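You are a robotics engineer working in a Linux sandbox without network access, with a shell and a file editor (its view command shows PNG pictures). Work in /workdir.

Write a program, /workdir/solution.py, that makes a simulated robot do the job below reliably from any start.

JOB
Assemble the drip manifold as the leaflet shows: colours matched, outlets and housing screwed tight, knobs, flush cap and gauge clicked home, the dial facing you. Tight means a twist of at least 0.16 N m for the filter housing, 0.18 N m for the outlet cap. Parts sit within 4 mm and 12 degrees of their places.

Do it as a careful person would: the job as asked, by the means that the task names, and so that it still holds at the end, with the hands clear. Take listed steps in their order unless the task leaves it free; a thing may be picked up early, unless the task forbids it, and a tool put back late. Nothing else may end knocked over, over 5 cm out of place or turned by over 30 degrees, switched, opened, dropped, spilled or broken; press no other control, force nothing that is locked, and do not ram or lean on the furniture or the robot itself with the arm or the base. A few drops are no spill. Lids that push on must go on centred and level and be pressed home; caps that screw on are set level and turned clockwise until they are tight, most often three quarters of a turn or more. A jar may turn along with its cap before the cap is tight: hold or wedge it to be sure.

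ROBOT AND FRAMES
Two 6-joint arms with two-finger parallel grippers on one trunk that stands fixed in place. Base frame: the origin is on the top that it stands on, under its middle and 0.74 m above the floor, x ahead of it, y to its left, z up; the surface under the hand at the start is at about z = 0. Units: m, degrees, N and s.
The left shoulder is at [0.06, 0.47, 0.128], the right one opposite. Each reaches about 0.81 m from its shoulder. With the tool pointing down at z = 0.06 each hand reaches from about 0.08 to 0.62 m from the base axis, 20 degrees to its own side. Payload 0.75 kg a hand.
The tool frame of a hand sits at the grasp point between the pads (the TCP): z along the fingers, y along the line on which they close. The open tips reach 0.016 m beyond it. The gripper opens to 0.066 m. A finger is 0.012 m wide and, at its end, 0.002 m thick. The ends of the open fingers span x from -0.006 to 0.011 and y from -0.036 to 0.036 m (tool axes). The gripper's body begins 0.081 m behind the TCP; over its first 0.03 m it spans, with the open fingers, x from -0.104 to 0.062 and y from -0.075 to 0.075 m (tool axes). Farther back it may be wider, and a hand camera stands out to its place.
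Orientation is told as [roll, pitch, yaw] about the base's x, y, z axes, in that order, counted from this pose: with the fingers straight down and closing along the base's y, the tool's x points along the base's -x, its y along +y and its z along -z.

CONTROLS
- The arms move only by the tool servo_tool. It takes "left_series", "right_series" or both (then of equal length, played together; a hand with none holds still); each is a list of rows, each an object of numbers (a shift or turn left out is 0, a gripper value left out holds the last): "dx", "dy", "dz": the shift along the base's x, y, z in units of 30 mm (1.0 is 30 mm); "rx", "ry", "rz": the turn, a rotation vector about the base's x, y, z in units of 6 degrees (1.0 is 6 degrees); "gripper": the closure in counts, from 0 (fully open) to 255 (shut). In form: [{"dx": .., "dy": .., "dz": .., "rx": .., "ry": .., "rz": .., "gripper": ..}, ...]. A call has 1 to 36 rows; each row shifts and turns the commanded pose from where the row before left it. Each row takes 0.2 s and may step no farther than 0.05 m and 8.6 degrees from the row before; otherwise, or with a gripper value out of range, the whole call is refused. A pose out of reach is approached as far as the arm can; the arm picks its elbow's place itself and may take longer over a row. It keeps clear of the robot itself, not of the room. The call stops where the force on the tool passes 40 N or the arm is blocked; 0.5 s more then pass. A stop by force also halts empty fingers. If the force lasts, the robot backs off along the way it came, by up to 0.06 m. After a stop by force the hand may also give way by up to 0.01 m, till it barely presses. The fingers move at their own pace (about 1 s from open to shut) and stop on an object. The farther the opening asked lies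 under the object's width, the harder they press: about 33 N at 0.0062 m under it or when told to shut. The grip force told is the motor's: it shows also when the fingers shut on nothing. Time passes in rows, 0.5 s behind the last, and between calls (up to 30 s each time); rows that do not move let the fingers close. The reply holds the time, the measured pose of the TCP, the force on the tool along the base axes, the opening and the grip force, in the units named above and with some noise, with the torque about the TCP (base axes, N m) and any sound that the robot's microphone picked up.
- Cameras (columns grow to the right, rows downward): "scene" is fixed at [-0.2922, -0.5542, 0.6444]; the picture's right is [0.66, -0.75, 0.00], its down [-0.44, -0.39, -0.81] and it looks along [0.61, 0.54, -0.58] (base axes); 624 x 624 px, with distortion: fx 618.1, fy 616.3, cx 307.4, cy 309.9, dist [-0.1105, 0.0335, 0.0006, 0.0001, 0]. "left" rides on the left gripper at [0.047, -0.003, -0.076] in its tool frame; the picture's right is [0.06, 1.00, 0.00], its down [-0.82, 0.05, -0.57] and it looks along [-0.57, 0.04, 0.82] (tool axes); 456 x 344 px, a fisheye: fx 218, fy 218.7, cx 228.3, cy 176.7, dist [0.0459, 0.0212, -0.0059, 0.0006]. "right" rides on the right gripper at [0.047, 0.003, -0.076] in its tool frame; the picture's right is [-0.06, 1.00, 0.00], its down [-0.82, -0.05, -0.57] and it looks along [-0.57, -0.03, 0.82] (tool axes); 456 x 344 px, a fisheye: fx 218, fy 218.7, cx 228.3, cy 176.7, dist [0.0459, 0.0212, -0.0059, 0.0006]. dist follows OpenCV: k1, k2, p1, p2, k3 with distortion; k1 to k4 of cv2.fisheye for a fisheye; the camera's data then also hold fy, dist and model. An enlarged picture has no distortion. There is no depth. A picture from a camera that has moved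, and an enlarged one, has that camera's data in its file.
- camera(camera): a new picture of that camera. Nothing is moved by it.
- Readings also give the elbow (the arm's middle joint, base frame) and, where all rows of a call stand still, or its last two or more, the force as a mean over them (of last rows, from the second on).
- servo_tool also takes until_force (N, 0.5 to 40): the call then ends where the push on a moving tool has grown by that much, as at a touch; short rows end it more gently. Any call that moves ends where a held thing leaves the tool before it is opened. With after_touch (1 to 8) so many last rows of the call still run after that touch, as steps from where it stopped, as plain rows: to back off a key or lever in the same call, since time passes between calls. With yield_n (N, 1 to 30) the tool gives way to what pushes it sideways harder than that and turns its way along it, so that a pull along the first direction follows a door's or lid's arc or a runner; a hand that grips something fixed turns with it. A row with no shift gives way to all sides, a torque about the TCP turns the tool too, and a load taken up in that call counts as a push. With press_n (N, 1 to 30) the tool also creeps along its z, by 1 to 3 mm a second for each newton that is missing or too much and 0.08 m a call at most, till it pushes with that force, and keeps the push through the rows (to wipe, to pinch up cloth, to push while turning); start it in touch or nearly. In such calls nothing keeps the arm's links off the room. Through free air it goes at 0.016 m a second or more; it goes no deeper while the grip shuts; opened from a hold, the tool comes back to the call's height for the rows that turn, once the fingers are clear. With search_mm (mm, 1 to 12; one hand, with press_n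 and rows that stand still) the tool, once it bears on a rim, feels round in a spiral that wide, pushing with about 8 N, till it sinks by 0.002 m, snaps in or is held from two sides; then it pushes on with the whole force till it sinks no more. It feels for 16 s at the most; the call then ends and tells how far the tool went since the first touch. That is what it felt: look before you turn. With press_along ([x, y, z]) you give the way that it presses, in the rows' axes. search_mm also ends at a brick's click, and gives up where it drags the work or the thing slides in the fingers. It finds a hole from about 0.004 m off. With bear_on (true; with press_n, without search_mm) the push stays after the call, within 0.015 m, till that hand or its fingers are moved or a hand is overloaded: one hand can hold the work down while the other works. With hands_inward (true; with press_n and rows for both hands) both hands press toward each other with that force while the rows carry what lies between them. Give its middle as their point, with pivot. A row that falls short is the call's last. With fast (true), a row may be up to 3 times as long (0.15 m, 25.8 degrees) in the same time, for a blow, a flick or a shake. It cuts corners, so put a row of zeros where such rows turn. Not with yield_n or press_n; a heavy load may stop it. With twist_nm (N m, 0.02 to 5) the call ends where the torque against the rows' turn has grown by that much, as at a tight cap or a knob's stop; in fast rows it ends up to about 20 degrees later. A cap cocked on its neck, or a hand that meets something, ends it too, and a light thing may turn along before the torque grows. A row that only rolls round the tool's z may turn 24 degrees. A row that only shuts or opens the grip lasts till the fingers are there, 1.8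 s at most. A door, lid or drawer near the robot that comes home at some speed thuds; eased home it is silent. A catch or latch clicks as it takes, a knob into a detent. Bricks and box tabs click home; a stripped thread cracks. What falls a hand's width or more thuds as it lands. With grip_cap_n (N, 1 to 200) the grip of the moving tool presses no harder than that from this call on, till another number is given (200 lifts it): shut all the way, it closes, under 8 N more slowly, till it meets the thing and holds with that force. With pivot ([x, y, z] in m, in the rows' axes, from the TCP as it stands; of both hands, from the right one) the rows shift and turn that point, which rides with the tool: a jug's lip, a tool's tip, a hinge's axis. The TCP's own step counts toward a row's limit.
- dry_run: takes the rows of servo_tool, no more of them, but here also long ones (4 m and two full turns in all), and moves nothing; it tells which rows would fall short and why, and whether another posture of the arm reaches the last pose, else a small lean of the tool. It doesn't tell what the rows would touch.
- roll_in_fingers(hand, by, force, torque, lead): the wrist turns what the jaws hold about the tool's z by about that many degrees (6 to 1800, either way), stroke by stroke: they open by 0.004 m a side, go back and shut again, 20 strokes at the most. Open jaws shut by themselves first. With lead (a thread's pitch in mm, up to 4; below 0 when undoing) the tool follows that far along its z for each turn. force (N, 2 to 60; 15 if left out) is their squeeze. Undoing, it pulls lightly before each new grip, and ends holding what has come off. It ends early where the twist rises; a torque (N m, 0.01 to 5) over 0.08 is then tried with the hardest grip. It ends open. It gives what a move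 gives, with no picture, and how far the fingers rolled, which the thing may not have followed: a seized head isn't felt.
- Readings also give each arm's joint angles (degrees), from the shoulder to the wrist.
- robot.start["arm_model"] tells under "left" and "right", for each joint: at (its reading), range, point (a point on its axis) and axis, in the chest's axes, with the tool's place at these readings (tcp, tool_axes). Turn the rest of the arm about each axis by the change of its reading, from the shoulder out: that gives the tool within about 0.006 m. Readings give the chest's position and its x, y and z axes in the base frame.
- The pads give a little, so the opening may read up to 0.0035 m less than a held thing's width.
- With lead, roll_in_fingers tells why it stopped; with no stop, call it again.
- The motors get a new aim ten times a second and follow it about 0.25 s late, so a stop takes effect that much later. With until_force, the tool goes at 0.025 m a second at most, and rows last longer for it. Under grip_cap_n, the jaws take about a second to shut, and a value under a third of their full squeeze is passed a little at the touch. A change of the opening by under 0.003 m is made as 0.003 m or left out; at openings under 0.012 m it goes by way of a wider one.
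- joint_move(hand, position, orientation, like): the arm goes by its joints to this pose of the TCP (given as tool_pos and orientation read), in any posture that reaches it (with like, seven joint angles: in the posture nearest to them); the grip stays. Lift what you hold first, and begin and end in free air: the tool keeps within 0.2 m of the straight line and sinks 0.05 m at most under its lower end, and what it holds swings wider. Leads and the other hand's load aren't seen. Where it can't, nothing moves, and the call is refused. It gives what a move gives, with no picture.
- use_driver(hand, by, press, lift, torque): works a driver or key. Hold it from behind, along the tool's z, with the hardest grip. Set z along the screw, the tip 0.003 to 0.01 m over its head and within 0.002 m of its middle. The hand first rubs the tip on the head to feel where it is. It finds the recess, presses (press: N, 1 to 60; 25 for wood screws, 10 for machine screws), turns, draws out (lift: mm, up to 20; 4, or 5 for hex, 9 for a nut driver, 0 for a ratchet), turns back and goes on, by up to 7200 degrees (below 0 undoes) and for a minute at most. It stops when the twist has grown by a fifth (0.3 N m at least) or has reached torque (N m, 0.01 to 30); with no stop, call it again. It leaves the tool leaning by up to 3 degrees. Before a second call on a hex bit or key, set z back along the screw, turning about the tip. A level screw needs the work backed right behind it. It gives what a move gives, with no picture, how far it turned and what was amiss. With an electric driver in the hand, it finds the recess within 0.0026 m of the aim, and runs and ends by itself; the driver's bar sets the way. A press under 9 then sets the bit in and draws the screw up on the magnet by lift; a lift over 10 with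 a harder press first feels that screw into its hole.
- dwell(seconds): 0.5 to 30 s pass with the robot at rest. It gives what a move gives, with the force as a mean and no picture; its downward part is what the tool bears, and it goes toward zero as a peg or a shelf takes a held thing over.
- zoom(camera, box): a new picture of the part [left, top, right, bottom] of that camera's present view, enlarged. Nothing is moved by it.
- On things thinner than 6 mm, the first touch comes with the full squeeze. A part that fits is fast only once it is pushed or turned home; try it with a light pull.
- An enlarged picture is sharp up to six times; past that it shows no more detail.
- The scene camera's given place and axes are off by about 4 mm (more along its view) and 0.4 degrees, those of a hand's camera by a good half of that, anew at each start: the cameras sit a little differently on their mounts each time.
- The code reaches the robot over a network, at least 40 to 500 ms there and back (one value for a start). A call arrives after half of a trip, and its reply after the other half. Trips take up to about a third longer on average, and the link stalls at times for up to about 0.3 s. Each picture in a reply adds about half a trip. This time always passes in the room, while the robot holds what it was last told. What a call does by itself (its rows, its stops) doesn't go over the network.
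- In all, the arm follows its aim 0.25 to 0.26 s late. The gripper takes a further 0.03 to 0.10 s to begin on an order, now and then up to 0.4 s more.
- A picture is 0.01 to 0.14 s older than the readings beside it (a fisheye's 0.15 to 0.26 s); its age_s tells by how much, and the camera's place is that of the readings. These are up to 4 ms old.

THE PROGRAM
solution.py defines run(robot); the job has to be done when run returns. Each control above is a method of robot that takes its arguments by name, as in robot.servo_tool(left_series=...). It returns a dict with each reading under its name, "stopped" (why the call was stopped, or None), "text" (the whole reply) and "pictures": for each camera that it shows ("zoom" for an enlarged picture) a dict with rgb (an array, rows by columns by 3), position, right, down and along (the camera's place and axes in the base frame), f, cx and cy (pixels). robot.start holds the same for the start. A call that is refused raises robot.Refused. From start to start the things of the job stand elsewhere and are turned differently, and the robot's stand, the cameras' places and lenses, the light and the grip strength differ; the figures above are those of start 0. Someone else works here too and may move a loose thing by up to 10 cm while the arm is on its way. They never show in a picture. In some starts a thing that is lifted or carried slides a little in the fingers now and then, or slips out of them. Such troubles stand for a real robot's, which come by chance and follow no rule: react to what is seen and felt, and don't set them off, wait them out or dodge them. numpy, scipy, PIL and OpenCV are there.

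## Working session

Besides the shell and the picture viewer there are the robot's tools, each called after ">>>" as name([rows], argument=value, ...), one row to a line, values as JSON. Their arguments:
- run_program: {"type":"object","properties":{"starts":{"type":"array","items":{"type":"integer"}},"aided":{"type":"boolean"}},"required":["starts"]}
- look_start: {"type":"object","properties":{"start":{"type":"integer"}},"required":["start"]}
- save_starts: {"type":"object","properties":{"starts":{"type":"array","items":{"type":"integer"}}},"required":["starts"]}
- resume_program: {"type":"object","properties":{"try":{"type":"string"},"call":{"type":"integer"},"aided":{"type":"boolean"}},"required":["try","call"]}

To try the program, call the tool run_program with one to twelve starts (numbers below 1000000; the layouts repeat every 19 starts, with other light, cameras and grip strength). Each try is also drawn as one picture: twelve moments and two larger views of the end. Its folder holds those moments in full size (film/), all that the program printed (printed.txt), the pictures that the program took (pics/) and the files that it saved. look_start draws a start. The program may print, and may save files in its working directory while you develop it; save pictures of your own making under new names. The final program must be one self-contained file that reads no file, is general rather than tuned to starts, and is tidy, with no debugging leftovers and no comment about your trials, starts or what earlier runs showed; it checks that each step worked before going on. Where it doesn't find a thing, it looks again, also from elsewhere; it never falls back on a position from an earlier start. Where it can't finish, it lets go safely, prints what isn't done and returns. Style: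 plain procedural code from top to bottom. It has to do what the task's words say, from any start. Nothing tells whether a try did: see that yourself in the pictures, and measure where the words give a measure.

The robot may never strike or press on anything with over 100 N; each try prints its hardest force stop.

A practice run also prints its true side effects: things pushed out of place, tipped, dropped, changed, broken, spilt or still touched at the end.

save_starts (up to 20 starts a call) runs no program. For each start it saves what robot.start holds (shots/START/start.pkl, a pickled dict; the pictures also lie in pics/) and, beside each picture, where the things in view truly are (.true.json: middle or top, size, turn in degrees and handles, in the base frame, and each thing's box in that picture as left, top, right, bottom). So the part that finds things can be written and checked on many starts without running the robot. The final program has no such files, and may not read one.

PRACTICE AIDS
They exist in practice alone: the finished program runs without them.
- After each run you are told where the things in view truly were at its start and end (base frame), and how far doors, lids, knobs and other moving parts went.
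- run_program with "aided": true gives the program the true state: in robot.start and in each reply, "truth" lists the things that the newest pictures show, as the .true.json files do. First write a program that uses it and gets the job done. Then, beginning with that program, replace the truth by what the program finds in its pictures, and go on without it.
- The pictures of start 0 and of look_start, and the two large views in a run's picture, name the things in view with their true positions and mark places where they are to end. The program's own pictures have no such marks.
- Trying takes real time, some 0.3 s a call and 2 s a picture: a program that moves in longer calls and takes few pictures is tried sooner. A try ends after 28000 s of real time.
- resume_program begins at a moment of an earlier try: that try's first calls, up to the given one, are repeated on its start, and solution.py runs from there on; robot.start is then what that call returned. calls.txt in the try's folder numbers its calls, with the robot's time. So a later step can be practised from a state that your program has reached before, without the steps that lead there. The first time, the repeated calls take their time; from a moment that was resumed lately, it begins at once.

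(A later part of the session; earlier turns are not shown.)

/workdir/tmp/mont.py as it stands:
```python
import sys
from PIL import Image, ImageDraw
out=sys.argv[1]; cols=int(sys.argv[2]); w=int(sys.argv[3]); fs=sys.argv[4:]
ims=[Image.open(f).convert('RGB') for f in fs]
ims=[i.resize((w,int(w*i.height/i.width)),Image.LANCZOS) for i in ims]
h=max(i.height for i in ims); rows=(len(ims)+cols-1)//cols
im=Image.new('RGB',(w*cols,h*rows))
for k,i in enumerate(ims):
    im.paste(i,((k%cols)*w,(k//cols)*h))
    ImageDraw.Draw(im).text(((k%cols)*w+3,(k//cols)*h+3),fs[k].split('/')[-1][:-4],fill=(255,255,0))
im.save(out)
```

>>> run_program(starts=[116,117,118,119,120,121,122,123], aided=false)

```text
start 116: the program ran to its end; ended at 2745 s after 1560 calls; force stops 0; side effects: none; picture: runs/045_start116/film.png
truly, at the start (base frame, m): drip manifold middle [0.434, -0.014, 0.039], turned -90.0 degrees; filter screen middle [0.308, -0.065, 0.029], turned -157.0 degrees; flow insert middle [0.287, -0.129, 0.013], turned -168.0 degrees; line marker middle [0.361, -0.35, 0.056], turned -96.0 degrees; flow insert middle [0.324, 0.037, 0.013], turned 118.0 degrees; line marker middle [0.452, -0.36, 0.056], turned -96.0 degrees; flow insert middle [0.128, -0.27, 0.013], turned 140.0 degrees; line marker middle [0.315, -0.345, 0.056], turned -96.0 degrees; flow insert middle [0.205, 0.251, 0.013], turned 134.0 degrees; line marker middle [0.407, -0.355, 0.056], turned -96.0 degrees; filter housing middle [0.509, 0.29, 0.025], turned 113.0 degrees; flush cap middle [0.105, 0.323, 0.008], turned -23.0 degrees; pressure gauge middle [0.217, 0.107, 0.01], turned 139.0 degrees; outlet cap middle [0.248, 0.358, 0.021], turned 163.0 degrees; valve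 knob middle [0.413, -0.479, 0.008], turned 91.0 degrees; outlet cap middle [0.124, 0.194, 0.021], turned -140.0 degrees
truly, at the end (base frame, m): drip manifold middle [0.428, -0.015, 0.039], turned -92.0 degrees; filter screen middle [0.444, 0.13, 0.087], turned -74.0 degrees; flow insert middle [0.321, 0.072, 0.013], turned 16.0 degrees; line marker middle [0.359, -0.347, 0.047], turned -96.0 degrees; line marker middle [0.452, -0.36, 0.056], turned -96.0 degrees; line marker middle [0.307, -0.344, 0.056], turned -96.0 degrees; line marker middle [0.407, -0.355, 0.056], turned -96.0 degrees; filter housing middle [0.444, 0.13, 0.097], turned 61.0 degrees; flush cap middle [0.444, 0.13, 0.129], turned 78.0 degrees; pressure gauge middle [0.442, 0.066, 0.092], turned -92.0 degrees; outlet cap middle [0.434, -0.186, 0.089], turned 29.0 degrees; valve knob middle [0.393, -0.056, 0.054], turned 92.0 degrees; outlet cap middle [0.44, 0.006, 0.089], turned -43.0 degrees; valve knob middle [0.395, 0.008, 0.054], turned -172.0 degrees; outlet cap middle [0.438, -0.058, 0.089], turned 132.0 degrees; valve knob middle [0.391, -0.12, 0.054], turned 54.0 degrees
the knob left the fingers; trying again
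the insert left the fingers; trying again
the fingers did not get hold of the insert; trying again
what was taken for the insert does not look like it; trying again
the fingers did not get hold of the insert; trying again
the insert is not where it was; trying again
the fingers did not get hold of the insert; trying again
the fingers did not get hold of the insert; trying again
the insert is not home; trying again
the cap left the fingers; trying again
the cap would not go in; trying again
the screen left the fingers; trying again
the housing left the fingers; trying again
the housing is not where it was; trying again
what was taken for the housing does not look like it; trying again
the housing is not where it was; trying again
the housing is not where it was; trying again
what was taken for the housing does not look like it; trying again
the housing is not where it was; trying again
what was taken for the housing does not look like it; trying again
the flush cap left the fingers; trying again
the gauge left the fingers; trying again
the gauge stood on its rim; trying again
the marker left the fingers; trying again
what was taken for the marker does not look like it; trying again
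what was taken for the marker does not look like it; trying again
what was taken for the marker does not look like it; trying again
what was taken for the marker does not look like it; trying again
what was taken for the marker does not look like it; trying again
what was taken for the marker does not look like it; trying again
what was taken for the marker does not look like it; trying again
what was taken for the marker does not look like it; trying again
what was taken for the marker does not look like it; trying again
what was taken for the marker does not look like it; trying again
what was taken for the marker does not look like it; trying again
what was taken for the marker does not look like it; trying again
the fingers did not get hold of the marker; trying again
what was taken for the marker does not look like it; trying again
what was taken for the marker does not look like it; trying again
Giving up: the marker could not be fitted.
Not done: green marker, orange marker, blue marker, red marker.

start 117: the program ran to its end; ended at 2876 s after 1538 calls; force stops 13, the hardest at 43 N; side effects: none; picture: runs/045_start117/film.png
truly, at the start (base frame, m): drip manifold middle [0.416, 0.012, 0.039], turned -91.0 degrees; filter screen middle [0.196, 0.237, 0.029], turned 50.0 degrees; flow insert middle [0.301, -0.093, 0.013], turned -123.0 degrees; line marker middle [0.289, -0.354, 0.056], turned -86.0 degrees; flow insert middle [0.363, 0.294, 0.013], turned -71.0 degrees; line marker middle [0.381, -0.347, 0.056], turned -86.0 degrees; flow insert middle [0.306, -0.03, 0.013], turned -68.0 degrees; line marker middle [0.243, -0.357, 0.056], turned -86.0 degrees; flow insert middle [0.239, -0.251, 0.013], turned 1.0 degrees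; line marker middle [0.335, -0.351, 0.056], turned -86.0 degrees; filter housing middle [0.443, 0.295, 0.025], turned -140.0 degrees; flush cap middle [0.535, 0.312, 0.008], turned 105.0 degrees; pressure gauge middle [0.182, -0.175, 0.01], turned 156.0 degrees; outlet cap middle [0.089, 0.3, 0.021], turned -8.0 degrees; valve knob middle [0.193, -0.077, 0.008], turned 14.0 degrees; outlet cap middle [0.282, 0.298, 0.021], turned -127.0 degrees
truly, at the end (base frame, m): drip manifold middle [0.42, 0.015, 0.039], turned -94.0 degrees; filter screen middle [0.441, 0.159, 0.087], turned 128.0 degrees; line marker middle [0.283, -0.352, 0.047], turned -86.0 degrees; line marker middle [0.38, -0.346, 0.056], turned -86.0 degrees; line marker middle [0.234, -0.355, 0.056], turned -86.0 degrees; line marker middle [0.335, -0.349, 0.056], turned -86.0 degrees; filter housing middle [0.442, 0.16, 0.097], turned 15.0 degrees; flush cap middle [0.442, 0.16, 0.129], turned 148.0 degrees; pressure gauge middle [0.437, 0.096, 0.092], turned -94.0 degrees; outlet cap middle [0.42, -0.156, 0.089], turned -99.0 degrees; valve knob middle [0.384, -0.025, 0.054], turned -64.0 degrees; outlet cap middle [0.433, 0.036, 0.089], turned -102.0 degrees; valve knob middle [0.388, 0.039, 0.054], turned -140.0 degrees; outlet cap middle [0.428, -0.028, 0.089], turned -65.0 degrees; valve knob middle [0.375, -0.153, 0.054], turned -43.0 degrees; outlet cap middle [0.424, -0.092, 0.089], turned -66.0 degrees
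d pose is now the measured one; trying again
the right hand met something: stopped in row 10 (right hand): the force on the tool passed its limit at 40 N (the readings are from after the stop); the commanded pose is now the measured one; trying again
the right hand met something: stopped in row 10 (right hand): the force on the tool passed its limit at 43 N (the readings are from after the stop); the commanded pose is now the measured one; trying again
no marker is to be seen; trying again
the right hand met something: stopped in row 10 (right hand): the force on the tool passed its limit at 40 N (the readings are from after the stop); the commanded pose is now the measured one; trying again
the marker is not where it was; trying again
the right hand met something: stopped in row 10 (right hand): the force on the tool passed its limit at 40 N (the readings are from after the stop); the commanded pose is now the measured one; trying again
the right hand met something: stopped in row 11 (right hand): the force on the tool passed its limit at 40 N (the readings are from after the stop); the commanded pose is now the measured one; trying again
the right hand met something: stopped in row 10 (right hand): the force on the tool passed its limit at 43 N (the readings are from after the stop); the commanded pose is now the measured one; trying again
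the right hand met something: stopped in row 10 (right hand): the force on the tool passed its limit at 40 N (the readings are from after the stop); the commanded pose is now the measured one; trying again
the right hand met something: stopped in row 9 (right hand): the force on the tool passed its limit at 40 N (the readings are from after the stop); the commanded pose is now the measured one; trying again
the right hand met something: stopped in row 10 (right hand): the force on the tool passed its limit at 41 N (the readings are from after the stop); the commanded pose is now the measured one; trying again
the right hand met something: stopped in row 10 (right hand): the force on the tool passed its limit at 40 N (the readings are from after the stop); the commanded pose is now the measured one; trying again
the right hand met something: stopped in row 10 (right hand): the force on the tool passed its limit at 41 N (the readings are from after the stop); the commanded pose is now the measured one; trying again
Giving up: the marker could not be fitted.
Not done: green marker, orange marker, blue marker, red marker.

start 118: the program ran to its end; ended at 877 s after 354 calls; force stops 1, the hardest at 57 N; side effects: none; picture: runs/045_start118/film.png
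truly, at the start (base frame, m): drip manifold middle [0.434, -0.014, 0.039], turned -90.0 degrees; filter screen middle [0.472, 0.343, 0.029], turned 84.0 degrees; flow insert middle [0.361, 0.244, 0.013], turned 173.0 degrees; line marker middle [0.369, -0.366, 0.056], turned -103.0 degrees; flow insert middle [0.238, -0.027, 0.013], turned -17.0 degrees; line marker middle [0.458, -0.386, 0.056], turned -103.0 degrees; flow insert middle [0.321, -0.23, 0.013], turned 59.0 degrees; line marker middle [0.324, -0.356, 0.056], turned -103.0 degrees; flow insert middle [0.074, 0.057, 0.013], turned -135.0 degrees; line marker middle [0.414, -0.376, 0.056], turned -103.0 degrees; filter housing middle [0.359, 0.35, 0.025], turned -20.0 degrees; flush cap middle [0.499, 0.249, 0.008], turned -115.0 degrees; pressure gauge middle [0.192, 0.283, 0.01], turned 55.0 degrees; outlet cap middle [0.298, 0.07, 0.021], turned -132.0 degrees; valve knob middle [0.286, -0.001, 0.008], turned 25.0 degrees; outlet cap middle [0.234, 0.034, 0.021], turned -86.0 degrees
truly, at the end (base frame, m): drip manifold middle [0.434, -0.014, 0.039], turned -90.0 degrees; filter screen middle [0.472, 0.343, 0.029], turned 84.0 degrees; flow insert middle [0.398, 0.206, 0.013], turned -21.0 degrees; line marker middle [0.369, -0.366, 0.056], turned -103.0 degrees; flow insert middle [0.238, -0.027, 0.013], turned -17.0 degrees; line marker middle [0.458, -0.386, 0.056], turned -103.0 degrees; flow insert middle [0.321, -0.23, 0.013], turned 59.0 degrees; line marker middle [0.324, -0.356, 0.056], turned -103.0 degrees; flow insert middle [0.074, 0.057, 0.013], turned -135.0 degrees; line marker middle [0.414, -0.376, 0.056], turned -103.0 degrees; filter housing middle [0.359, 0.35, 0.025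], turned -20.0 degrees; flush cap middle [0.499, 0.249, 0.008], turned -115.0 degrees; pressure gauge middle [0.192, 0.283, 0.01], turned 55.0 degrees; outlet cap middle [0.298, 0.07, 0.021], turned -132.0 degrees; valve knob middle [0.4, -0.184, 0.054], turned -22.0 degrees; outlet cap middle [0.234, 0.034, 0.021], turned -86.0 degrees
the knob left the fingers; trying again
what was taken for the knob does not look like it; trying again
the insert left the fingers; trying again
the fingers did not get hold of the insert; trying again
the fingers did not get hold of the insert; trying again
the fingers did not get hold of the insert; trying again
the hand cannot get at the insert; trying again
the fingers did not get hold of the insert; trying again
the fingers did not get hold of the insert; trying again
the fingers did not get hold of the insert; trying again
the left hand met something: stopped in row 11 (left hand): the force on the tool passed its limit at 57 N (the readings are from after the stop); the commanded pose is now the measured one; trying again
the fingers did not get hold of the insert; trying again
the hand cannot get at the insert; trying again
the fingers did not get hold of the insert; trying again
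the fingers did not get hold of the insert; trying again
the fingers did not get hold of the insert; trying again
the insert is not where it was; trying again
there is no way to take the insert; trying again
Giving up: the insert could not be fitted.
Not done: green insert, orange insert, blue insert, red insert, cap, cap, cap, cap, screen, housing, flush cap, gauge, green marker, orange marker, blue marker, red marker.

start 119: the program ran to its end; ended at 2351 s after 1373 calls; force stops 0; side effects: none; picture: runs/045_start119/film.png
truly, at the start (base frame, m): drip manifold middle [0.42, 0.056, 0.039], turned -90.0 degrees; filter screen middle [0.28, 0.416, 0.029], turned -112.0 degrees; flow insert middle [0.163, 0.155, 0.013], turned 13.0 degrees; line marker middle [0.397, -0.309, 0.056], turned -111.0 degrees; flow insert middle [0.501, 0.329, 0.013], turned 45.0 degrees; line marker middle [0.483, -0.342, 0.056], turned -111.0 degrees; flow insert middle [0.229, -0.098, 0.013], turned -66.0 degrees; line marker middle [0.354, -0.293, 0.056], turned -111.0 degrees; flow insert middle [0.143, -0.111, 0.013], turned 54.0 degrees; line marker middle [0.44, -0.326, 0.056], turned -111.0 degrees; filter housing middle [0.158, 0.245, 0.025], turned 65.0 degrees; flush cap middle [0.296, 0.026, 0.008], turned 126.0 degrees; pressure gauge middle [0.231, 0.284, 0.01], turned -79.0 degrees; outlet cap middle [0.356, 0.345, 0.021], turned 131.0 degrees; valve knob middle [0.23, -0.014, 0.008], turned 74.0 degrees; outlet cap middle [0.066, 0.309, 0.021], turned -115.0 degrees
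truly, at the end (base frame, m): drip manifold middle [0.422, 0.058, 0.039], turned -90.0 degrees; filter screen middle [0.433, 0.204, 0.087], turned -48.0 degrees; line marker middle [0.423, -0.314, 0.064], turned -108.0 degrees; line marker middle [0.487, -0.344, 0.056], turned -111.0 degrees; line marker middle [0.358, -0.295, 0.056], turned -111.0 degrees; line marker middle [0.444, -0.329, 0.056], turned -111.0 degrees; filter housing middle [0.433, 0.204, 0.097], turned -3.0 degrees; flush cap middle [0.433, 0.204, 0.129], turned -140.0 degrees; pressure gauge middle [0.433, 0.14, 0.092], turned -90.0 degrees; outlet cap middle [0.433, 0.08, 0.089], turned 140.0 degrees; valve knob middle [0.387, -0.112, 0.054], turned 2.0 degrees; outlet cap middle [0.432, -0.112, 0.089], turned -175.0 degrees; valve knob middle [0.387, -0.048, 0.054], turned 11.0 degrees; outlet cap middle [0.433, 0.016, 0.089], turned 68.0 degrees; valve knob middle [0.388, 0.016, 0.054], turned -108.0 degrees; outlet cap middle [0.432, -0.048, 0.089], turned 34.0 degrees
the knob left the fingers; trying again
the insert left the fingers; trying again
the cap left the fingers; trying again
the cap is not home; trying again
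the cap is not where it was; trying again
the screen left the fingers; trying again
the screen is not where it was; trying again
the housing left the fingers; trying again
the flush cap left the fingers; trying again
the gauge left the fingers; trying again
the marker left the fingers; trying again
what was taken for the marker does not look like it; trying again
what was taken for the marker does not look like it; trying again
what was taken for the marker does not look like it; trying again
what was taken for the marker does not look like it; trying again
what was taken for the marker does not look like it; trying again
what was taken for the marker does not look like it; trying again
what was taken for the marker does not look like it; trying again
what was taken for the marker does not look like it; trying again
what was taken for the marker does not look like it; trying again
what was taken for the marker does not look like it; trying again
what was taken for the marker does not look like it; trying again
what was taken for the marker does not look like it; trying again
what was taken for the marker does not look like it; trying again
what was taken for the marker does not look like it; trying again
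what was taken for the marker does not look like it; trying again
Giving up: the marker could not be fitted.
Not done: green marker, orange marker, blue marker, red marker.

start 120: the program ran to its end; ended at 2182 s after 1126 calls; force stops 0; side effects: none; picture: runs/045_start120/film.png
truly, at the start (base frame, m): drip manifold middle [0.384, 0.036, 0.039], turned -90.0 degrees; filter screen middle [0.39, 0.42, 0.029], turned -110.0 degrees; flow insert middle [0.202, -0.142, 0.013], turned 159.0 degrees; line marker middle [0.385, -0.297, 0.056], turned -89.0 degrees; flow insert middle [0.15, 0.213, 0.013], turned 104.0 degrees; line marker middle [0.477, -0.295, 0.056], turned -89.0 degrees; flow insert middle [0.196, 0.108, 0.013], turned 169.0 degrees; line marker middle [0.339, -0.298, 0.056], turned -89.0 degrees; flow insert middle [0.229, 0.318, 0.013], turned -103.0 degrees; line marker middle [0.431, -0.296, 0.056], turned -89.0 degrees; filter housing middle [0.219, 0.419, 0.025], turned -102.0 degrees; flush cap middle [0.274, 0.117, 0.008], turned -87.0 degrees; pressure gauge middle [0.122, 0.306, 0.01], turned 143.0 degrees; outlet cap middle [0.067, 0.219, 0.021], turned 160.0 degrees; valve knob middle [0.256, -0.147, 0.008], turned -158.0 degrees; outlet cap middle [0.264, 0.044, 0.021], turned -109.0 degrees
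truly, at the end (base frame, m): drip manifold middle [0.388, 0.038, 0.039], turned -90.0 degrees; filter screen middle [0.4, 0.183, 0.087], turned -131.0 degrees; line marker middle [0.44, 0.06, 0.068], turned -90.0 degrees; line marker middle [0.441, -0.004, 0.068], turned -91.0 degrees; line marker middle [0.441, -0.069, 0.068], turned -90.0 degrees; line marker middle [0.441, -0.132, 0.068], turned -90.0 degrees; filter housing middle [0.399, 0.184, 0.097], turned 31.0 degrees; flush cap middle [0.399, 0.184, 0.129], turned 13.0 degrees; pressure gauge middle [0.399, 0.12, 0.092], turned -91.0 degrees; outlet cap middle [0.398, -0.132, 0.089], turned 24.0 degrees; valve knob middle [0.354, 0.06, 0.054], turned -161.0 degrees; outlet cap middle [0.399, 0.06, 0.089], turned -55.0 degrees; valve knob middle [0.354, -0.004, 0.054], turned 110.0 degrees; outlet cap middle [0.399, -0.068, 0.089], turned 81.0 degrees; valve knob middle [0.353, -0.132, 0.054], turned 140.0 degrees; outlet cap middle [0.399, -0.004, 0.089], turned -124.0 degrees
the knob left the fingers; trying again
the insert left the fingers; trying again
the insert is not where it was; trying again
the cap left the fingers; trying again
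the screen left the fingers; trying again
the housing left the fingers; trying again
the flush cap left the fingers; trying again
the gauge left the fingers; trying again
the gauge is not where it was; trying again
the gauge is not where it was; trying again
the gauge is not where it was; trying again
the gauge stood on its rim; trying again
no gauge is to be seen; trying again
the gauge stood on its rim; trying again
the marker left the fingers; trying again
The manifold is assembled.

start 121: the program ran to its end; ended at 2462 s after 996 calls; force stops 1, the hardest at 40 N; side effects: none; picture: runs/045_start121/film.png
truly, at the start (base frame, m): drip manifold middle [0.434, -0.014, 0.039], turned -90.0 degrees; filter screen middle [0.433, 0.259, 0.029], turned 43.0 degrees; flow insert middle [0.189, -0.095, 0.013], turned -48.0 degrees; line marker middle [0.434, -0.386, 0.056], turned -101.0 degrees; flow insert middle [0.104, 0.31, 0.013], turned 169.0 degrees; line marker middle [0.524, -0.404, 0.056], turned -101.0 degrees; flow insert middle [0.402, -0.305, 0.013], turned -126.0 degrees; line marker middle [0.389, -0.378, 0.056], turned -101.0 degrees; flow insert middle [0.153, 0.027, 0.013], turned 80.0 degrees; line marker middle [0.479, -0.395, 0.056], turned -101.0 degrees; filter housing middle [0.248, 0.334, 0.025], turned -75.0 degrees; flush cap middle [0.449, 0.447, 0.008], turned 74.0 degrees; pressure gauge middle [0.259, 0.108, 0.01], turned -169.0 degrees; outlet cap middle [0.117, 0.131, 0.021], turned -99.0 degrees; valve knob middle [0.501, -0.297, 0.008], turned -11.0 degrees; outlet cap middle [0.118, -0.122, 0.021], turned -155.0 degrees
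truly, at the end (base frame, m): drip manifold middle [0.429, -0.014, 0.039], turned -91.0 degrees; filter screen middle [0.433, 0.259, 0.029], turned 43.0 degrees; line marker middle [0.434, -0.386, 0.056], turned -101.0 degrees; flow insert middle [0.439, -0.056, 0.074], turned 93.0 degrees; line marker middle [0.524, -0.404, 0.056], turned -101.0 degrees; flow insert middle [0.438, -0.12, 0.074], turned -156.0 degrees; line marker middle [0.389, -0.378, 0.056], turned -101.0 degrees; flow insert middle [0.437, -0.184, 0.075], turned 34.0 degrees; line marker middle [0.479, -0.395, 0.056], turned -101.0 degrees; filter housing middle [0.248, 0.334, 0.025], turned -75.0 degrees; flush cap middle [0.449, 0.447, 0.008], turned 74.0 degrees; pressure gauge middle [0.259, 0.108, 0.01], turned -169.0 degrees; outlet cap middle [0.432, -0.331, 0.015], turned 48.0 degrees; valve knob middle [0.392, -0.183, 0.054], turned -57.0 degrees; outlet cap middle [0.438, -0.12, 0.089], turned 108.0 degrees; valve knob middle [0.396, 0.009, 0.054], turned -81.0 degrees
the knob left the fingers; trying again
the insert left the fingers; trying again
the insert is not where it was; trying again
the cap left the fingers; trying again
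the cap left the fingers; trying again
the fingers did not get hold of the cap; trying again
the fingers did not get hold of the cap; trying again
the fingers did not get hold of the cap; trying again
the fingers did not get hold of the cap; trying again
the fingers did not get hold of the cap; trying again
the cap would not go in; trying again
the cap left the fingers; trying again
the cap is not where it was; trying again
the cap is not where it was; trying again
the cap is not where it was; trying again
the cap would not go in; trying again
the cap would not go in; trying again
the cap would not go in; trying again
the cap is not where it was; trying again
the hand cannot get at the cap; trying again
Giving up: the cap could not be fitted.
Not done: cap, screen, housing, flush cap, gauge, green marker, orange marker, blue marker, red marker.

start 122: the program ran to its end; ended at 2269 s after 1069 calls; force stops 0; side effects: none; picture: runs/045_start122/film.png
truly, at the start (base frame, m): drip manifold middle [0.367, 0.038, 0.039], turned -90.0 degrees; filter screen middle [0.217, 0.165, 0.029], turned -34.0 degrees; flow insert middle [0.117, 0.172, 0.013], turned 124.0 degrees; line marker middle [0.308, -0.231, 0.056], turned -86.0 degrees; flow insert middle [0.249, 0.45, 0.013], turned 170.0 degrees; line marker middle [0.4, -0.225, 0.056], turned -86.0 degrees; flow insert middle [0.103, 0.121, 0.013], turned 106.0 degrees; line marker middle [0.262, -0.234, 0.056], turned -86.0 degrees; flow insert middle [0.088, 0.293, 0.013], turned -70.0 degrees; line marker middle [0.354, -0.228, 0.056], turned -86.0 degrees; filter housing middle [0.456, 0.335, 0.025], turned -97.0 degrees; flush cap middle [0.17, 0.373, 0.008], turned -43.0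 degrees; pressure gauge middle [0.001, 0.166, 0.01], turned -13.0 degrees; outlet cap middle [0.246, 0.075, 0.021], turned 43.0 degrees; valve knob middle [0.099, 0.073, 0.008], turned -90.0 degrees; outlet cap middle [0.353, 0.349, 0.021], turned 149.0 degrees
truly, at the end (base frame, m): drip manifold middle [0.363, 0.039, 0.039], turned -90.0 degrees; filter screen middle [0.376, 0.185, 0.087], turned 50.0 degrees; line marker middle [0.308, -0.231, 0.056], turned -86.0 degrees; line marker middle [0.4, -0.225, 0.056], turned -86.0 degrees; line marker middle [0.262, -0.234, 0.056], turned -86.0 degrees; line marker middle [0.354, -0.228, 0.056], turned -86.0 degrees; filter housing middle [0.375, 0.185, 0.097], turned -53.0 degrees; flush cap middle [0.447, 0.12, 0.011], turned 179.0 degrees; pressure gauge middle [0.001, 0.166, 0.01], turned -13.0 degrees; outlet cap middle [0.375, 0.061, 0.089], turned 87.0 degrees; valve knob middle [0.328, -0.131, 0.054], turned -147.0 degrees; outlet cap middle [0.373, -0.131, 0.089], turned -8.0 degrees; valve knob middle [0.329, -0.067, 0.054], turned -103.0 degrees; outlet cap middle [0.374, -0.003, 0.089], turned 63.0 degrees; valve knob middle [0.329, -0.003, 0.054], turned -134.0 degrees; outlet cap middle [0.374, -0.067, 0.089], turned 128.0 degrees
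the knob left the fingers; trying again
the insert left the fingers; trying again
there is no way to take the insert; trying again
the cap left the fingers; trying again
the screen left the fingers; trying again
the housing left the fingers; trying again
the flush cap left the fingers; trying again
the flush cap would not go in; trying again
the flush cap is not home; trying again
the fingers did not get hold of the flush cap; trying again
the fingers did not get hold of the flush cap; trying again
the flush cap is not where it was; trying again
there is no way to take the flush cap; trying again
there is no way to take the flush cap; trying again
the fingers did not get hold of the flush cap; trying again
the flush cap is not where it was; trying again
there is no way to take the flush cap; trying again
the flush cap is not where it was; trying again
there is no way to take the flush cap; trying again
the flush cap is not where it was; trying again
there is no way to take the flush cap; trying again
the flush cap is not where it was; trying again
Giving up: the flush cap could not be fitted.
Not done: flush cap, gauge, green marker, orange marker, blue marker, red marker.

start 123: the program ran to its end; ended at 5799 s after 3388 calls; force stops 0; side effects: none; picture: runs/045_start123/film.png
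truly, at the start (base frame, m): drip manifold middle [0.434, -0.014, 0.039], turned -90.0 degrees; filter screen middle [0.264, 0.038, 0.029], turned -149.0 degrees; flow insert middle [0.274, -0.022, 0.013], turned 84.0 degrees; line marker middle [0.363, -0.331, 0.056], turned -94.0 degrees; flow insert middle [0.106, 0.194, 0.013], turned 8.0 degrees; line marker middle [0.455, -0.338, 0.056], turned -94.0 degrees; flow insert middle [0.218, -0.345, 0.013], turned -93.0 degrees; line marker middle [0.317, -0.328, 0.056], turned -94.0 degrees; flow insert middle [0.207, 0.295, 0.013], turned -5.0 degrees; line marker middle [0.409, -0.334, 0.056], turned -94.0 degrees; filter housing middle [0.381, 0.282, 0.025], turned -108.0 degrees; flush cap middle [0.219, 0.118, 0.008], turned 83.0 degrees; pressure gauge middle [0.497, 0.283, 0.01], turned 106.0 degrees; outlet cap middle [0.216, -0.074, 0.021], turned -87.0 degrees; valve knob middle [0.268, 0.093, 0.008], turned 45.0 degrees; outlet cap middle [0.417, 0.368, 0.021], turned 44.0 degrees
truly, at the end (base frame, m): drip manifold middle [0.431, -0.012, 0.039], turned -90.0 degrees; filter screen middle [0.264, 0.038, 0.029], turned -149.0 degrees; flow insert middle [0.468, -0.004, 0.047], turned -168.0 degrees; line marker middle [0.363, -0.331, 0.056], turned -94.0 degrees; flow insert middle [0.443, -0.054, 0.075], turned -81.0 degrees; line marker middle [0.455, -0.338, 0.056], turned -94.0 degrees; flow insert middle [0.443, -0.118, 0.075], turned -139.0 degrees; line marker middle [0.317, -0.328, 0.056], turned -94.0 degrees; flow insert middle [0.443, -0.181, 0.075], turned -111.0 degrees; filter housing middle [0.354, 0.289, 0.025], turned 171.0 degrees; flush cap middle [0.219, 0.118, 0.008],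 turned 83.0 degrees; pressure gauge middle [0.497, 0.283, 0.01], turned 106.0 degrees; outlet cap middle [0.443, 0.011, 0.085], turned 5.0 degrees; valve knob middle [0.398, -0.182, 0.054], turned -37.0 degrees; outlet cap middle [0.429, 0.372, 0.021], turned 41.0 degrees; valve knob middle [0.397, -0.054, 0.054], turned -172.0 degrees
the knob left the fingers; trying again
what was taken for the insert does not look like it; trying again
what was taken for the insert does not look like it; trying again
the insert left the fingers; trying again
the insert is not home; trying again
the cap left the fingers; trying again
the cap is not home; trying again
the cap is not home; trying again
the cap is not home; trying again
the cap is not home; trying again
the cap is not home; trying again
the cap is not home; trying again
the cap is not home; trying again
the cap is not home; trying again
the cap is not home; trying again
the cap is not home; trying again
the cap is not home; trying again
the cap is not home; trying again
the cap is not home; trying again
the cap is not home; trying again
the cap is not home; trying again
Giving up: the cap could not be fitted.
Not done: cap, cap, cap, cap, screen, housing, flush cap, gauge, green marker, orange marker, blue marker, red marker.
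```

```bash
cd /workdir; cp tmp/final_044.py solution.py; for s in 123 116; do echo "=== $s"; grep -v "things\|board " runs/045_start$s/dev.txt | grep -B22 -A22 "TROUBLE the insert is not home" | cut -c1-170; done
```

```text
=== 123
#235 CHECKPOINT trouble t 438 cpu 41
#239 TAKE green insert left [ 0.31  0.03 -0.  ] cost 8.86 tilts 15.00 15.00 room 5.01 t 411.70
#242 look 0.31 likeness 0.81 1.00
#242 miss [  7.33   1.01 -61.29] [ 0.2  -0.21  0.06]
#244 look 0.39 likeness 0.85 1.00
#244 miss [-0.38 -3.41 -4.4 ] [ 0.25 -0.03  0.17]
#246 look 0.45 likeness 0.84 1.00
#246 miss [ 0.8  -0.51 -2.1 ] [ 0.11  0.18 -0.18]
#247 shut t 425.90 F [ 2.24 -2.26  4.64] T [ 0.17  0.17 -0.08] open 23.90 32.50
#249 slid? 0.29 [0.27 0.3  0.21 0.25 0.48] [28. 31. 25. 31. 43.]
#249 in hand [ 0.43  0.    1.46  0.15 -0.15  0.12] match 0.29 30
#250 CHECKPOINT over insert t 464 cpu 44
#253 in hand [-0.24  0.02  1.68  0.13 -0.16  0.12] match 0.41 30
#253 line up [0.05 0.22 1.04]
#254 dip [-1.25  2.52  9.54] aim 12.50 t 436.80 F [-16.4  20.2  -4.3] T [-0.3  -0.14 -0.04] open 23.90 33.60
#255 dip [-0.61  1.68  9.46] aim 8.50 t 437.80 F [-3.2  3.1  2.7] T [0.2  0.3  0.04] open 23.90 32.90
#256 dip [-0.24  1.16  7.46] aim 4.50 t 438.70 F [-3.   3.1  4.7] T [0.2  0.19 0.01] open 23.90 32.50
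#257 dip [0.24 0.44 6.36] aim -1.50 t 440.00 F [ 3.9 -5.6 11.2] T [0.27 0.09 0.03] open 23.90 33.20
#258 scribbled [-0.82  0.25  5.29] t 447.20 F [ 3.  -5.8  9.4] T [0.3  0.06 0.03] open 23.90 32.70
#258 sunk [-0.82  0.25  5.29] t 447.20 F [ 3.  -5.8  9.4] T [0.3  0.06 0.03] open 23.90 32.70
#261 check 0.45 50 [ 0.07 -0.5   6.2   0.58  0.13 -0.  ]
#264 check 0.42 50 [ 0.05 -0.31  5.47  0.4  -0.02  0.  ]
#265 TROUBLE the insert is not home
#265 CHECKPOINT trouble t 488 cpu 45
#267 TAKE green insert left [0.44 0.01 0.07] cost 10.14 tilts 15.00 15.00 room 5.01 t 455.60
#270 miss [  0.9   -0.12 -61.  ] [0.13 0.21 0.31]
#272 miss [-0.48 -2.34  1.92] [-0.25 -0.24 -0.07]
#273 shut t 463.30 F [-7.25  6.01 -0.16] T [-0.22 -0.08  0.04] open 23.20 32.70
#276 check 0.63 74 [-0.22  0.01  1.71  0.07 -0.72  0.  ]
#278 check 0.48 49 [ 0.31 -0.05  5.54  0.05  0.46 -0.  ]
#278 CHECKPOINT STEP 5 insert t 503 cpu 46
#278 TAKE orange insert right [ 0.1  0.2 -0. ] cost 13.90 tilts 30.00 30.00 room 4.93 t 466.90
#282 look 0.75 likeness 0.93 1.00
#282 miss [  3.5   -1.97 -65.76] [-0.16 -0.07 -0.11]
#284 look 0.74 likeness 0.81 1.00
#284 miss [ 0.97  1.66 -0.84] [0.22 0.21 0.14]
#285 shut t 482.10 F [0.88 3.51 4.94] T [-0.31  0.15  0.01] open 23.20 33.10
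#287 in hand [-2.52  0.19 -0.51 -0.09 -0.1   0.06] match 0.68 76
#288 CHECKPOINT over insert t 522 cpu 47
#291 in hand [-1.97  0.32 -1.36 -0.09 -0.1   0.06] match 0.82 67
#291 line up [-1.18 -2.43  6.56]
#292 line up [0.58 0.18 5.74]
#293 dip [ 0.13  0.52 14.75] aim 13.24 t 495.80 F [-0.1  0.1  5.2] T [-0.21  0.05 -0.16] open 23.20 32.80
#294 dip [ 0.45 -0.26  8.96] aim 9.24 t 496.70 F [-4.5 -9.2  0.2] T [ 0.21 -0.07  0.07] open 23.20 33.00
#295 dip [ 0.39 -0.2   7.76] aim 5.24 t 497.70 F [ 0.9 -1.1  4.5] T [-0.07  0.06 -0.1 ] open 23.20 33.70
=== 116
#278 CHECKPOINT trouble t 496 cpu 45
#283 TAKE green insert left [ 0.28 -0.04 -0.  ] cost 10.25 tilts 15.00 15.00 room 5.01 t 512.20
#287 look 0.32 likeness 0.82 1.00
#287 miss [  3.28  -2.47 -61.05] [-0.15  0.39  0.22]
#289 look 0.47 likeness 0.82 1.00
#289 miss [ 0.87  0.76 -7.88] [-0.46 -0.52 -0.28]
#291 look 0.85 likeness 0.87 1.00
#291 miss [-0.33  0.28 -6.26] [ 0.28 -0.15  0.03]
#293 look 0.92 likeness 0.90 1.00
#293 miss [ 0.07 -0.77  0.6 ] [-0.07  0.45 -0.17]
#294 shut t 535.40 F [-0.1  -2.56  4.68] T [0.35 0.1  0.06] open 23.30 33.20
#296 in hand [ 0.86  0.51 -1.05 -0.43 -0.3   0.17] match 0.74 54
#298 CHECKPOINT over insert t 538 cpu 48
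#301 in hand [ 0.93  0.42 -1.16 -0.43 -0.31  0.17] match 0.92 46
#301 line up [-1.38 -1.59  7.66]
#302 line up [ 1.16 -1.45  3.04]
#303 line up [-0.85  0.27  2.43]
#304 dip [-1.3   1.57 14.33] aim 12.50 t 559.40 F [ 4.6 -6.6  5.4] T [0.25 0.32 0.  ] open 23.30 33.20
#305 dip [-2.07  3.08  5.12] aim 8.50 t 560.60 F [-10.7  13.   -2.4] T [-0.24 -0.17  0.  ] open 23.30 32.90
#306 sunk [-1.73  2.83  3.12] t 561.70 F [ 3.9 -4.9  6.6] T [ 0.29  0.27 -0.03] open 23.30 32.80
#309 check 0.26 27 [ 0.99 -0.18 15.32  0.19  1.11  0.  ]
#312 check 0.18 18 [ 0.95  0.25 10.22 -0.28  1.2  -0.  ]
#313 TROUBLE the insert is not home
#313 CHECKPOINT trouble t 555 cpu 49
#315 TAKE green insert left [0.44 0.01 0.06] cost 14.56 tilts 15.00 15.00 room 5.01 t 569.90
#318 miss [ -2.74  -0.84 -58.79] [ 0.17  0.45 -0.23]
#320 miss [ 2.61 -0.52  0.45] [-0.45 -0.32  0.31]
#322 miss [-0.48  0.88 -0.52] [ 0.2   0.2  -0.24]
#323 shut t 583.50 F [-7.41  9.69  1.55] T [-0.36 -0.16 -0.04] open 23.30 32.90
#326 check 0.28 32 [-0.12  0.32  1.35 -0.42 -0.15 -0.  ]
#328 check 0.30 26 [-0.09 -0.11 -1.18  0.1  -0.17  0.  ]
#328 CHECKPOINT STEP 5 insert t 571 cpu 51
#328 TAKE orange insert right [ 0.32  0.04 -0.  ] cost 6.73 tilts 7.50 7.50 room 4.57 t 587.00
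#332 look 0.69 likeness 0.95 1.00
#332 miss [ -3.21   0.25 -73.71] [-0.91  0.5   0.06]
#334 look 0.75 likeness 0.91 1.00
#334 miss [ 1.26 -1.42 -0.35] [-0.37  0.02 -0.4 ]
#335 shut t 601.10 F [1.69 2.28 5.07] T [0.13 0.   0.  ] open 23.50 33.10
#337 in hand [-0.29  0.24 -1.31  0.24  0.32 -0.21] match 0.71 63
#338 CHECKPOINT over insert t 587 cpu 52
#341 in hand [ 0.43  0.45 -2.35  0.24  0.35 -0.21] match 0.61 38
#341 line up [ 0.21 -1.63  1.26]
#342 line up [-1.15  1.87  4.97]
#343 line up [-0.64 -1.05  5.41]
#344 dip [-0.84 -0.69 15.57] aim 12.91 t 617.40 F [-6.5 -8.3  1.6] T [-0.04  0.06  0.02] open 23.50 32.90
```

```bash
cd /workdir; ls runs/045_start123/ov | awk -F_ '$1>=228 && $1<=280' | tr '\n' ' '; echo; ls runs/045_start116/ov | awk -F_ '$1>=280 && $1<=330' | tr '\n' ' '; python tmp/mont.py tmp/m.png 5 320 $(ls runs/045_start123/ov/* | awk -F'ov/' '{split($2,a,"_"); if (a[1]+0>=240 && a[1]+0<=279) print}' | grep -v hover | head -10) $(ls runs/045_start116/ov/* | awk -F'ov/' '{split($2,a,"_"); if (a[1]+0>=287 && a[1]+0<=329) print}' | grep -v hover | head -10)
```

```text
0228_look_insert.jpg 0230_look_insert.jpg 0241_hover_insert.jpg 0242_look_insert.jpg 0244_look_insert.jpg 0246_look_insert.jpg 0249_hand_insert.jpg 0251_board.jpg 0253_hand_insert.jpg 0261_check_insert.jpg 0264_check_insert.jpg 0269_board.jpg 0269_hover_insert.jpg 0276_check_insert.jpg 0278_check_insert.jpg 
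0286_hover_insert.jpg 0287_look_insert.jpg 0289_look_insert.jpg 0291_look_insert.jpg 0293_look_insert.jpg 0296_hand_insert.jpg 0299_board.jpg 0301_hand_insert.jpg 0309_check_insert.jpg 0312_check_insert.jpg 0317_board.jpg 0317_hover_insert.jpg 0326_check_insert.jpg 0328_check_insert.jpg 
```

View /workdir/tmp/m.png

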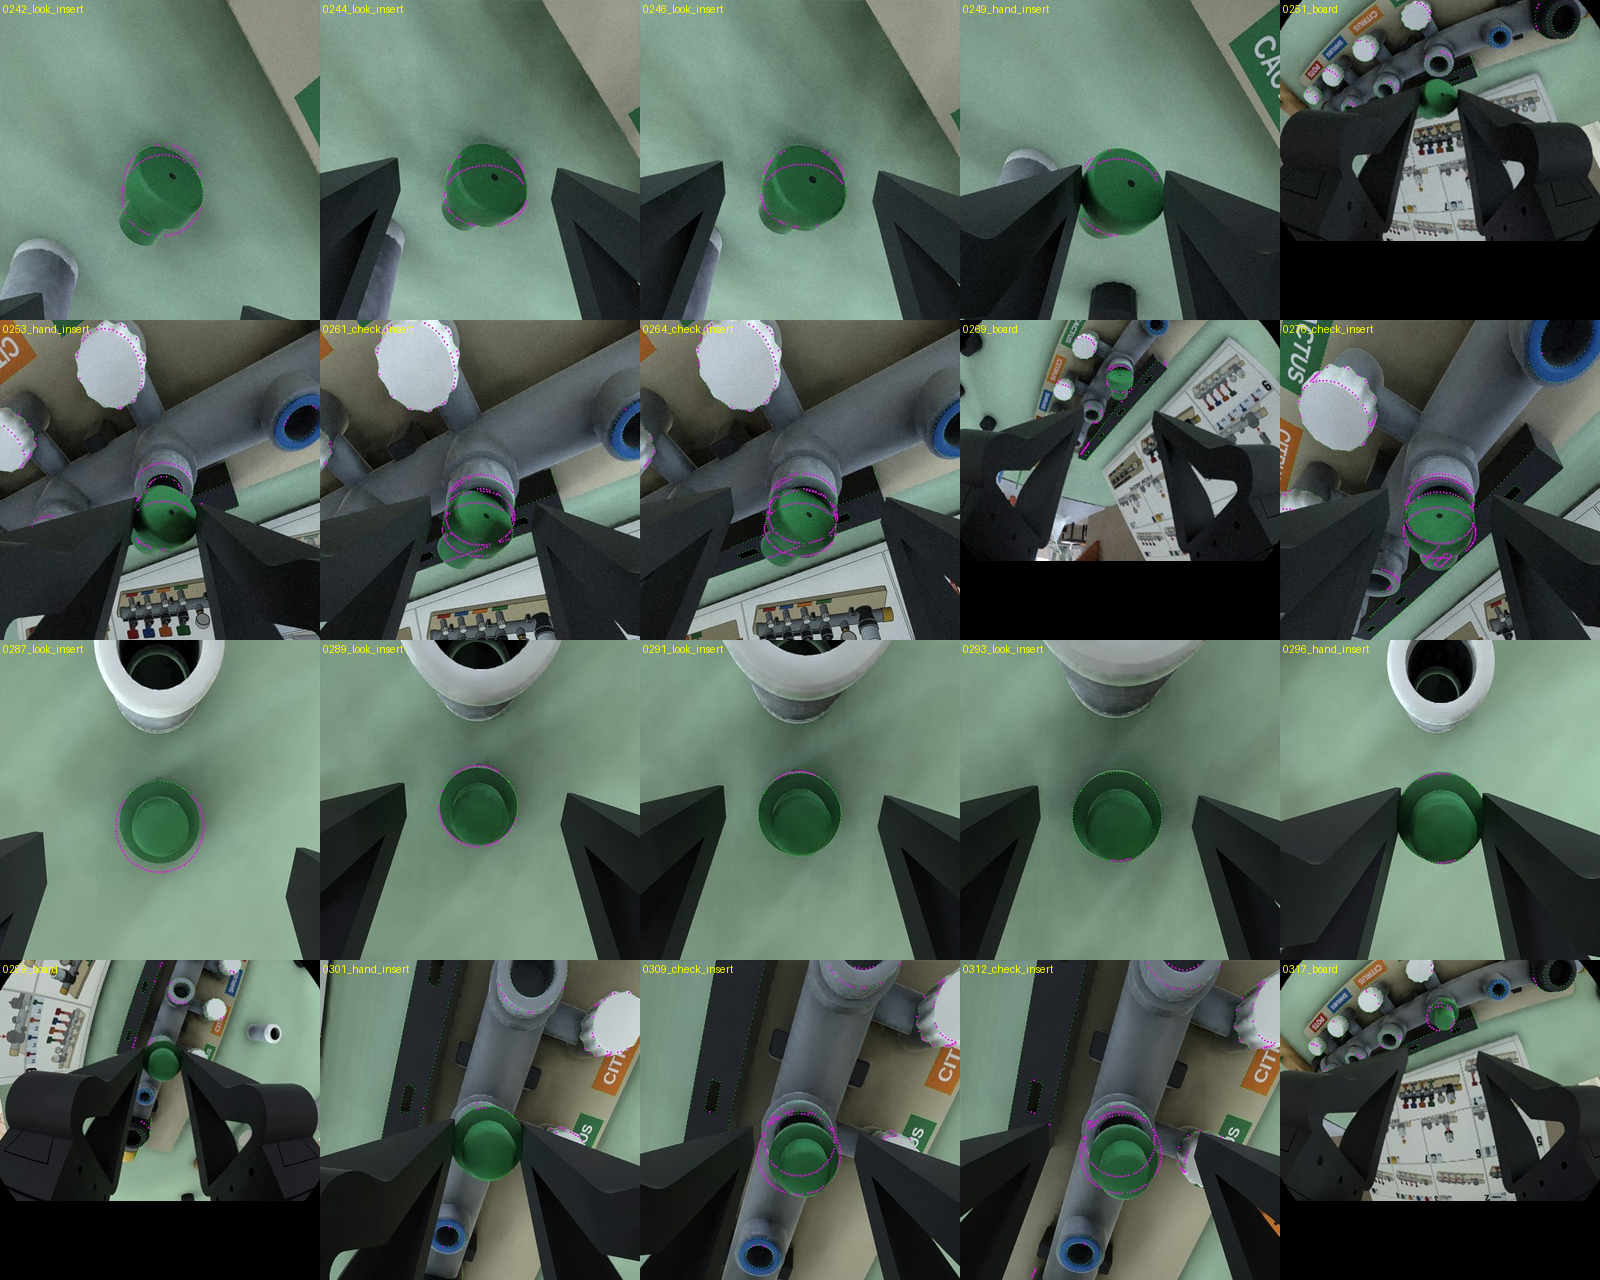

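```bash
cd /workdir; grep -v "things\|board \|CHECKP" runs/045_start118/dev.txt | sed -n '/DROP insert/,$p' | cut -c1-130 | head -40; python tmp/mont.py tmp/m.png 6 260 $(ls runs/045_start118/ov/*look_insert* | sed -n '3,14p')
```

```text
#211 DROP insert
#214 TROUBLE the insert left the fingers
#218 TAKE green insert left [ 0.41  0.22 -0.  ] cost 8.53 tilts 15.00 15.00 room 5.01 t 420.90
#221 look 0.28 likeness 0.86 1.00
#221 miss [  2.04   7.8  -57.59] [-0.27 -0.01 -0.12]
#223 look 0.23 likeness 0.77 1.00
#223 miss [ 0.75 -1.68 -1.54] [ 0.08 -0.04  0.09]
#224 shut t 433.00 F [ 2.7  -2.1   5.02] T [ 0.12  0.15 -0.04] open 0.00 19.30
#224 TROUBLE the fingers did not get hold of the insert
#228 TAKE green insert left [ 0.41  0.22 -0.  ] cost 13.16 tilts 15.00 15.00 room 5.01 t 440.20
#231 look 0.28 likeness 0.75 1.00
#231 miss [  5.33  -3.94 -58.1 ] [ 0.    0.16 -0.44]
#233 look 0.31 likeness 0.62 1.00
#233 miss [-1.04  0.28 -0.82] [ 0.22 -0.01  0.47]
#234 shut t 456.10 F [ 0.48 -0.56  4.94] T [ 0.22  0.24 -0.09] open 14.70 29.00
#234 TROUBLE the fingers did not get hold of the insert
#238 TAKE green insert left [ 0.41  0.22 -0.  ] cost 13.22 tilts 15.07 15.00 room 5.01 t 464.70
#241 look 0.23 likeness 0.86 1.00
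#241 miss [  2.45   1.88 -57.71] [-0.79 -0.26 -0.01]
#243 look 0.34 likeness 0.70 1.00
#243 miss [ 0.1   3.58 -1.29] [-0.04 -0.15  0.34]
#245 look 0.36 likeness 0.67 1.00
#245 miss [ 0.84 -0.82 -1.05] [-0.3   0.01  0.01]
#246 shut t 480.80 F [ 0.61 -1.04  4.19] T [-0.11 -0.27  0.07] open 0.00 21.90
#246 TROUBLE the fingers did not get hold of the insert
#250 TAKE green insert left [ 0.41  0.21 -0.  ] cost 23.81 tilts 15.00 15.00 room 5.01 t 488.00
#253 look 0.30 likeness 0.74 1.00
#253 miss [  1.33  -0.91 -59.39] [-0.24 -0.12 -0.19]
#253 TROUBLE the hand cannot get at the insert
#257 TAKE green insert left [ 0.41  0.21 -0.  ] cost 26.07 tilts 15.00 15.00 room 5.01 t 507.30
#260 look 0.26 likeness 0.84 1.00
#260 miss [  5.1    3.51 -59.68] [-0.18 -0.34  0.26]
#262 look 0.25 likeness 0.76 1.00
#262 miss [-1.55  0.88 -0.88] [0.13 0.23 0.42]
#263 shut t 520.60 F [ 2.15 -1.31  4.85] T [ 0.17  0.24 -0.14] open 0.00 21.10
#263 TROUBLE the fingers did not get hold of the insert
#267 TAKE green insert left [ 0.41  0.21 -0.  ] cost 25.28 tilts 37.50 37.50 room 12.00 t 527.20
#270 look 0.21 likeness 0.72 1.00
#270 miss [  0.16  -0.01 -58.77] [-0.44 -0.22 -0.23]
#272 look 0.25 likeness 0.65 1.00
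```

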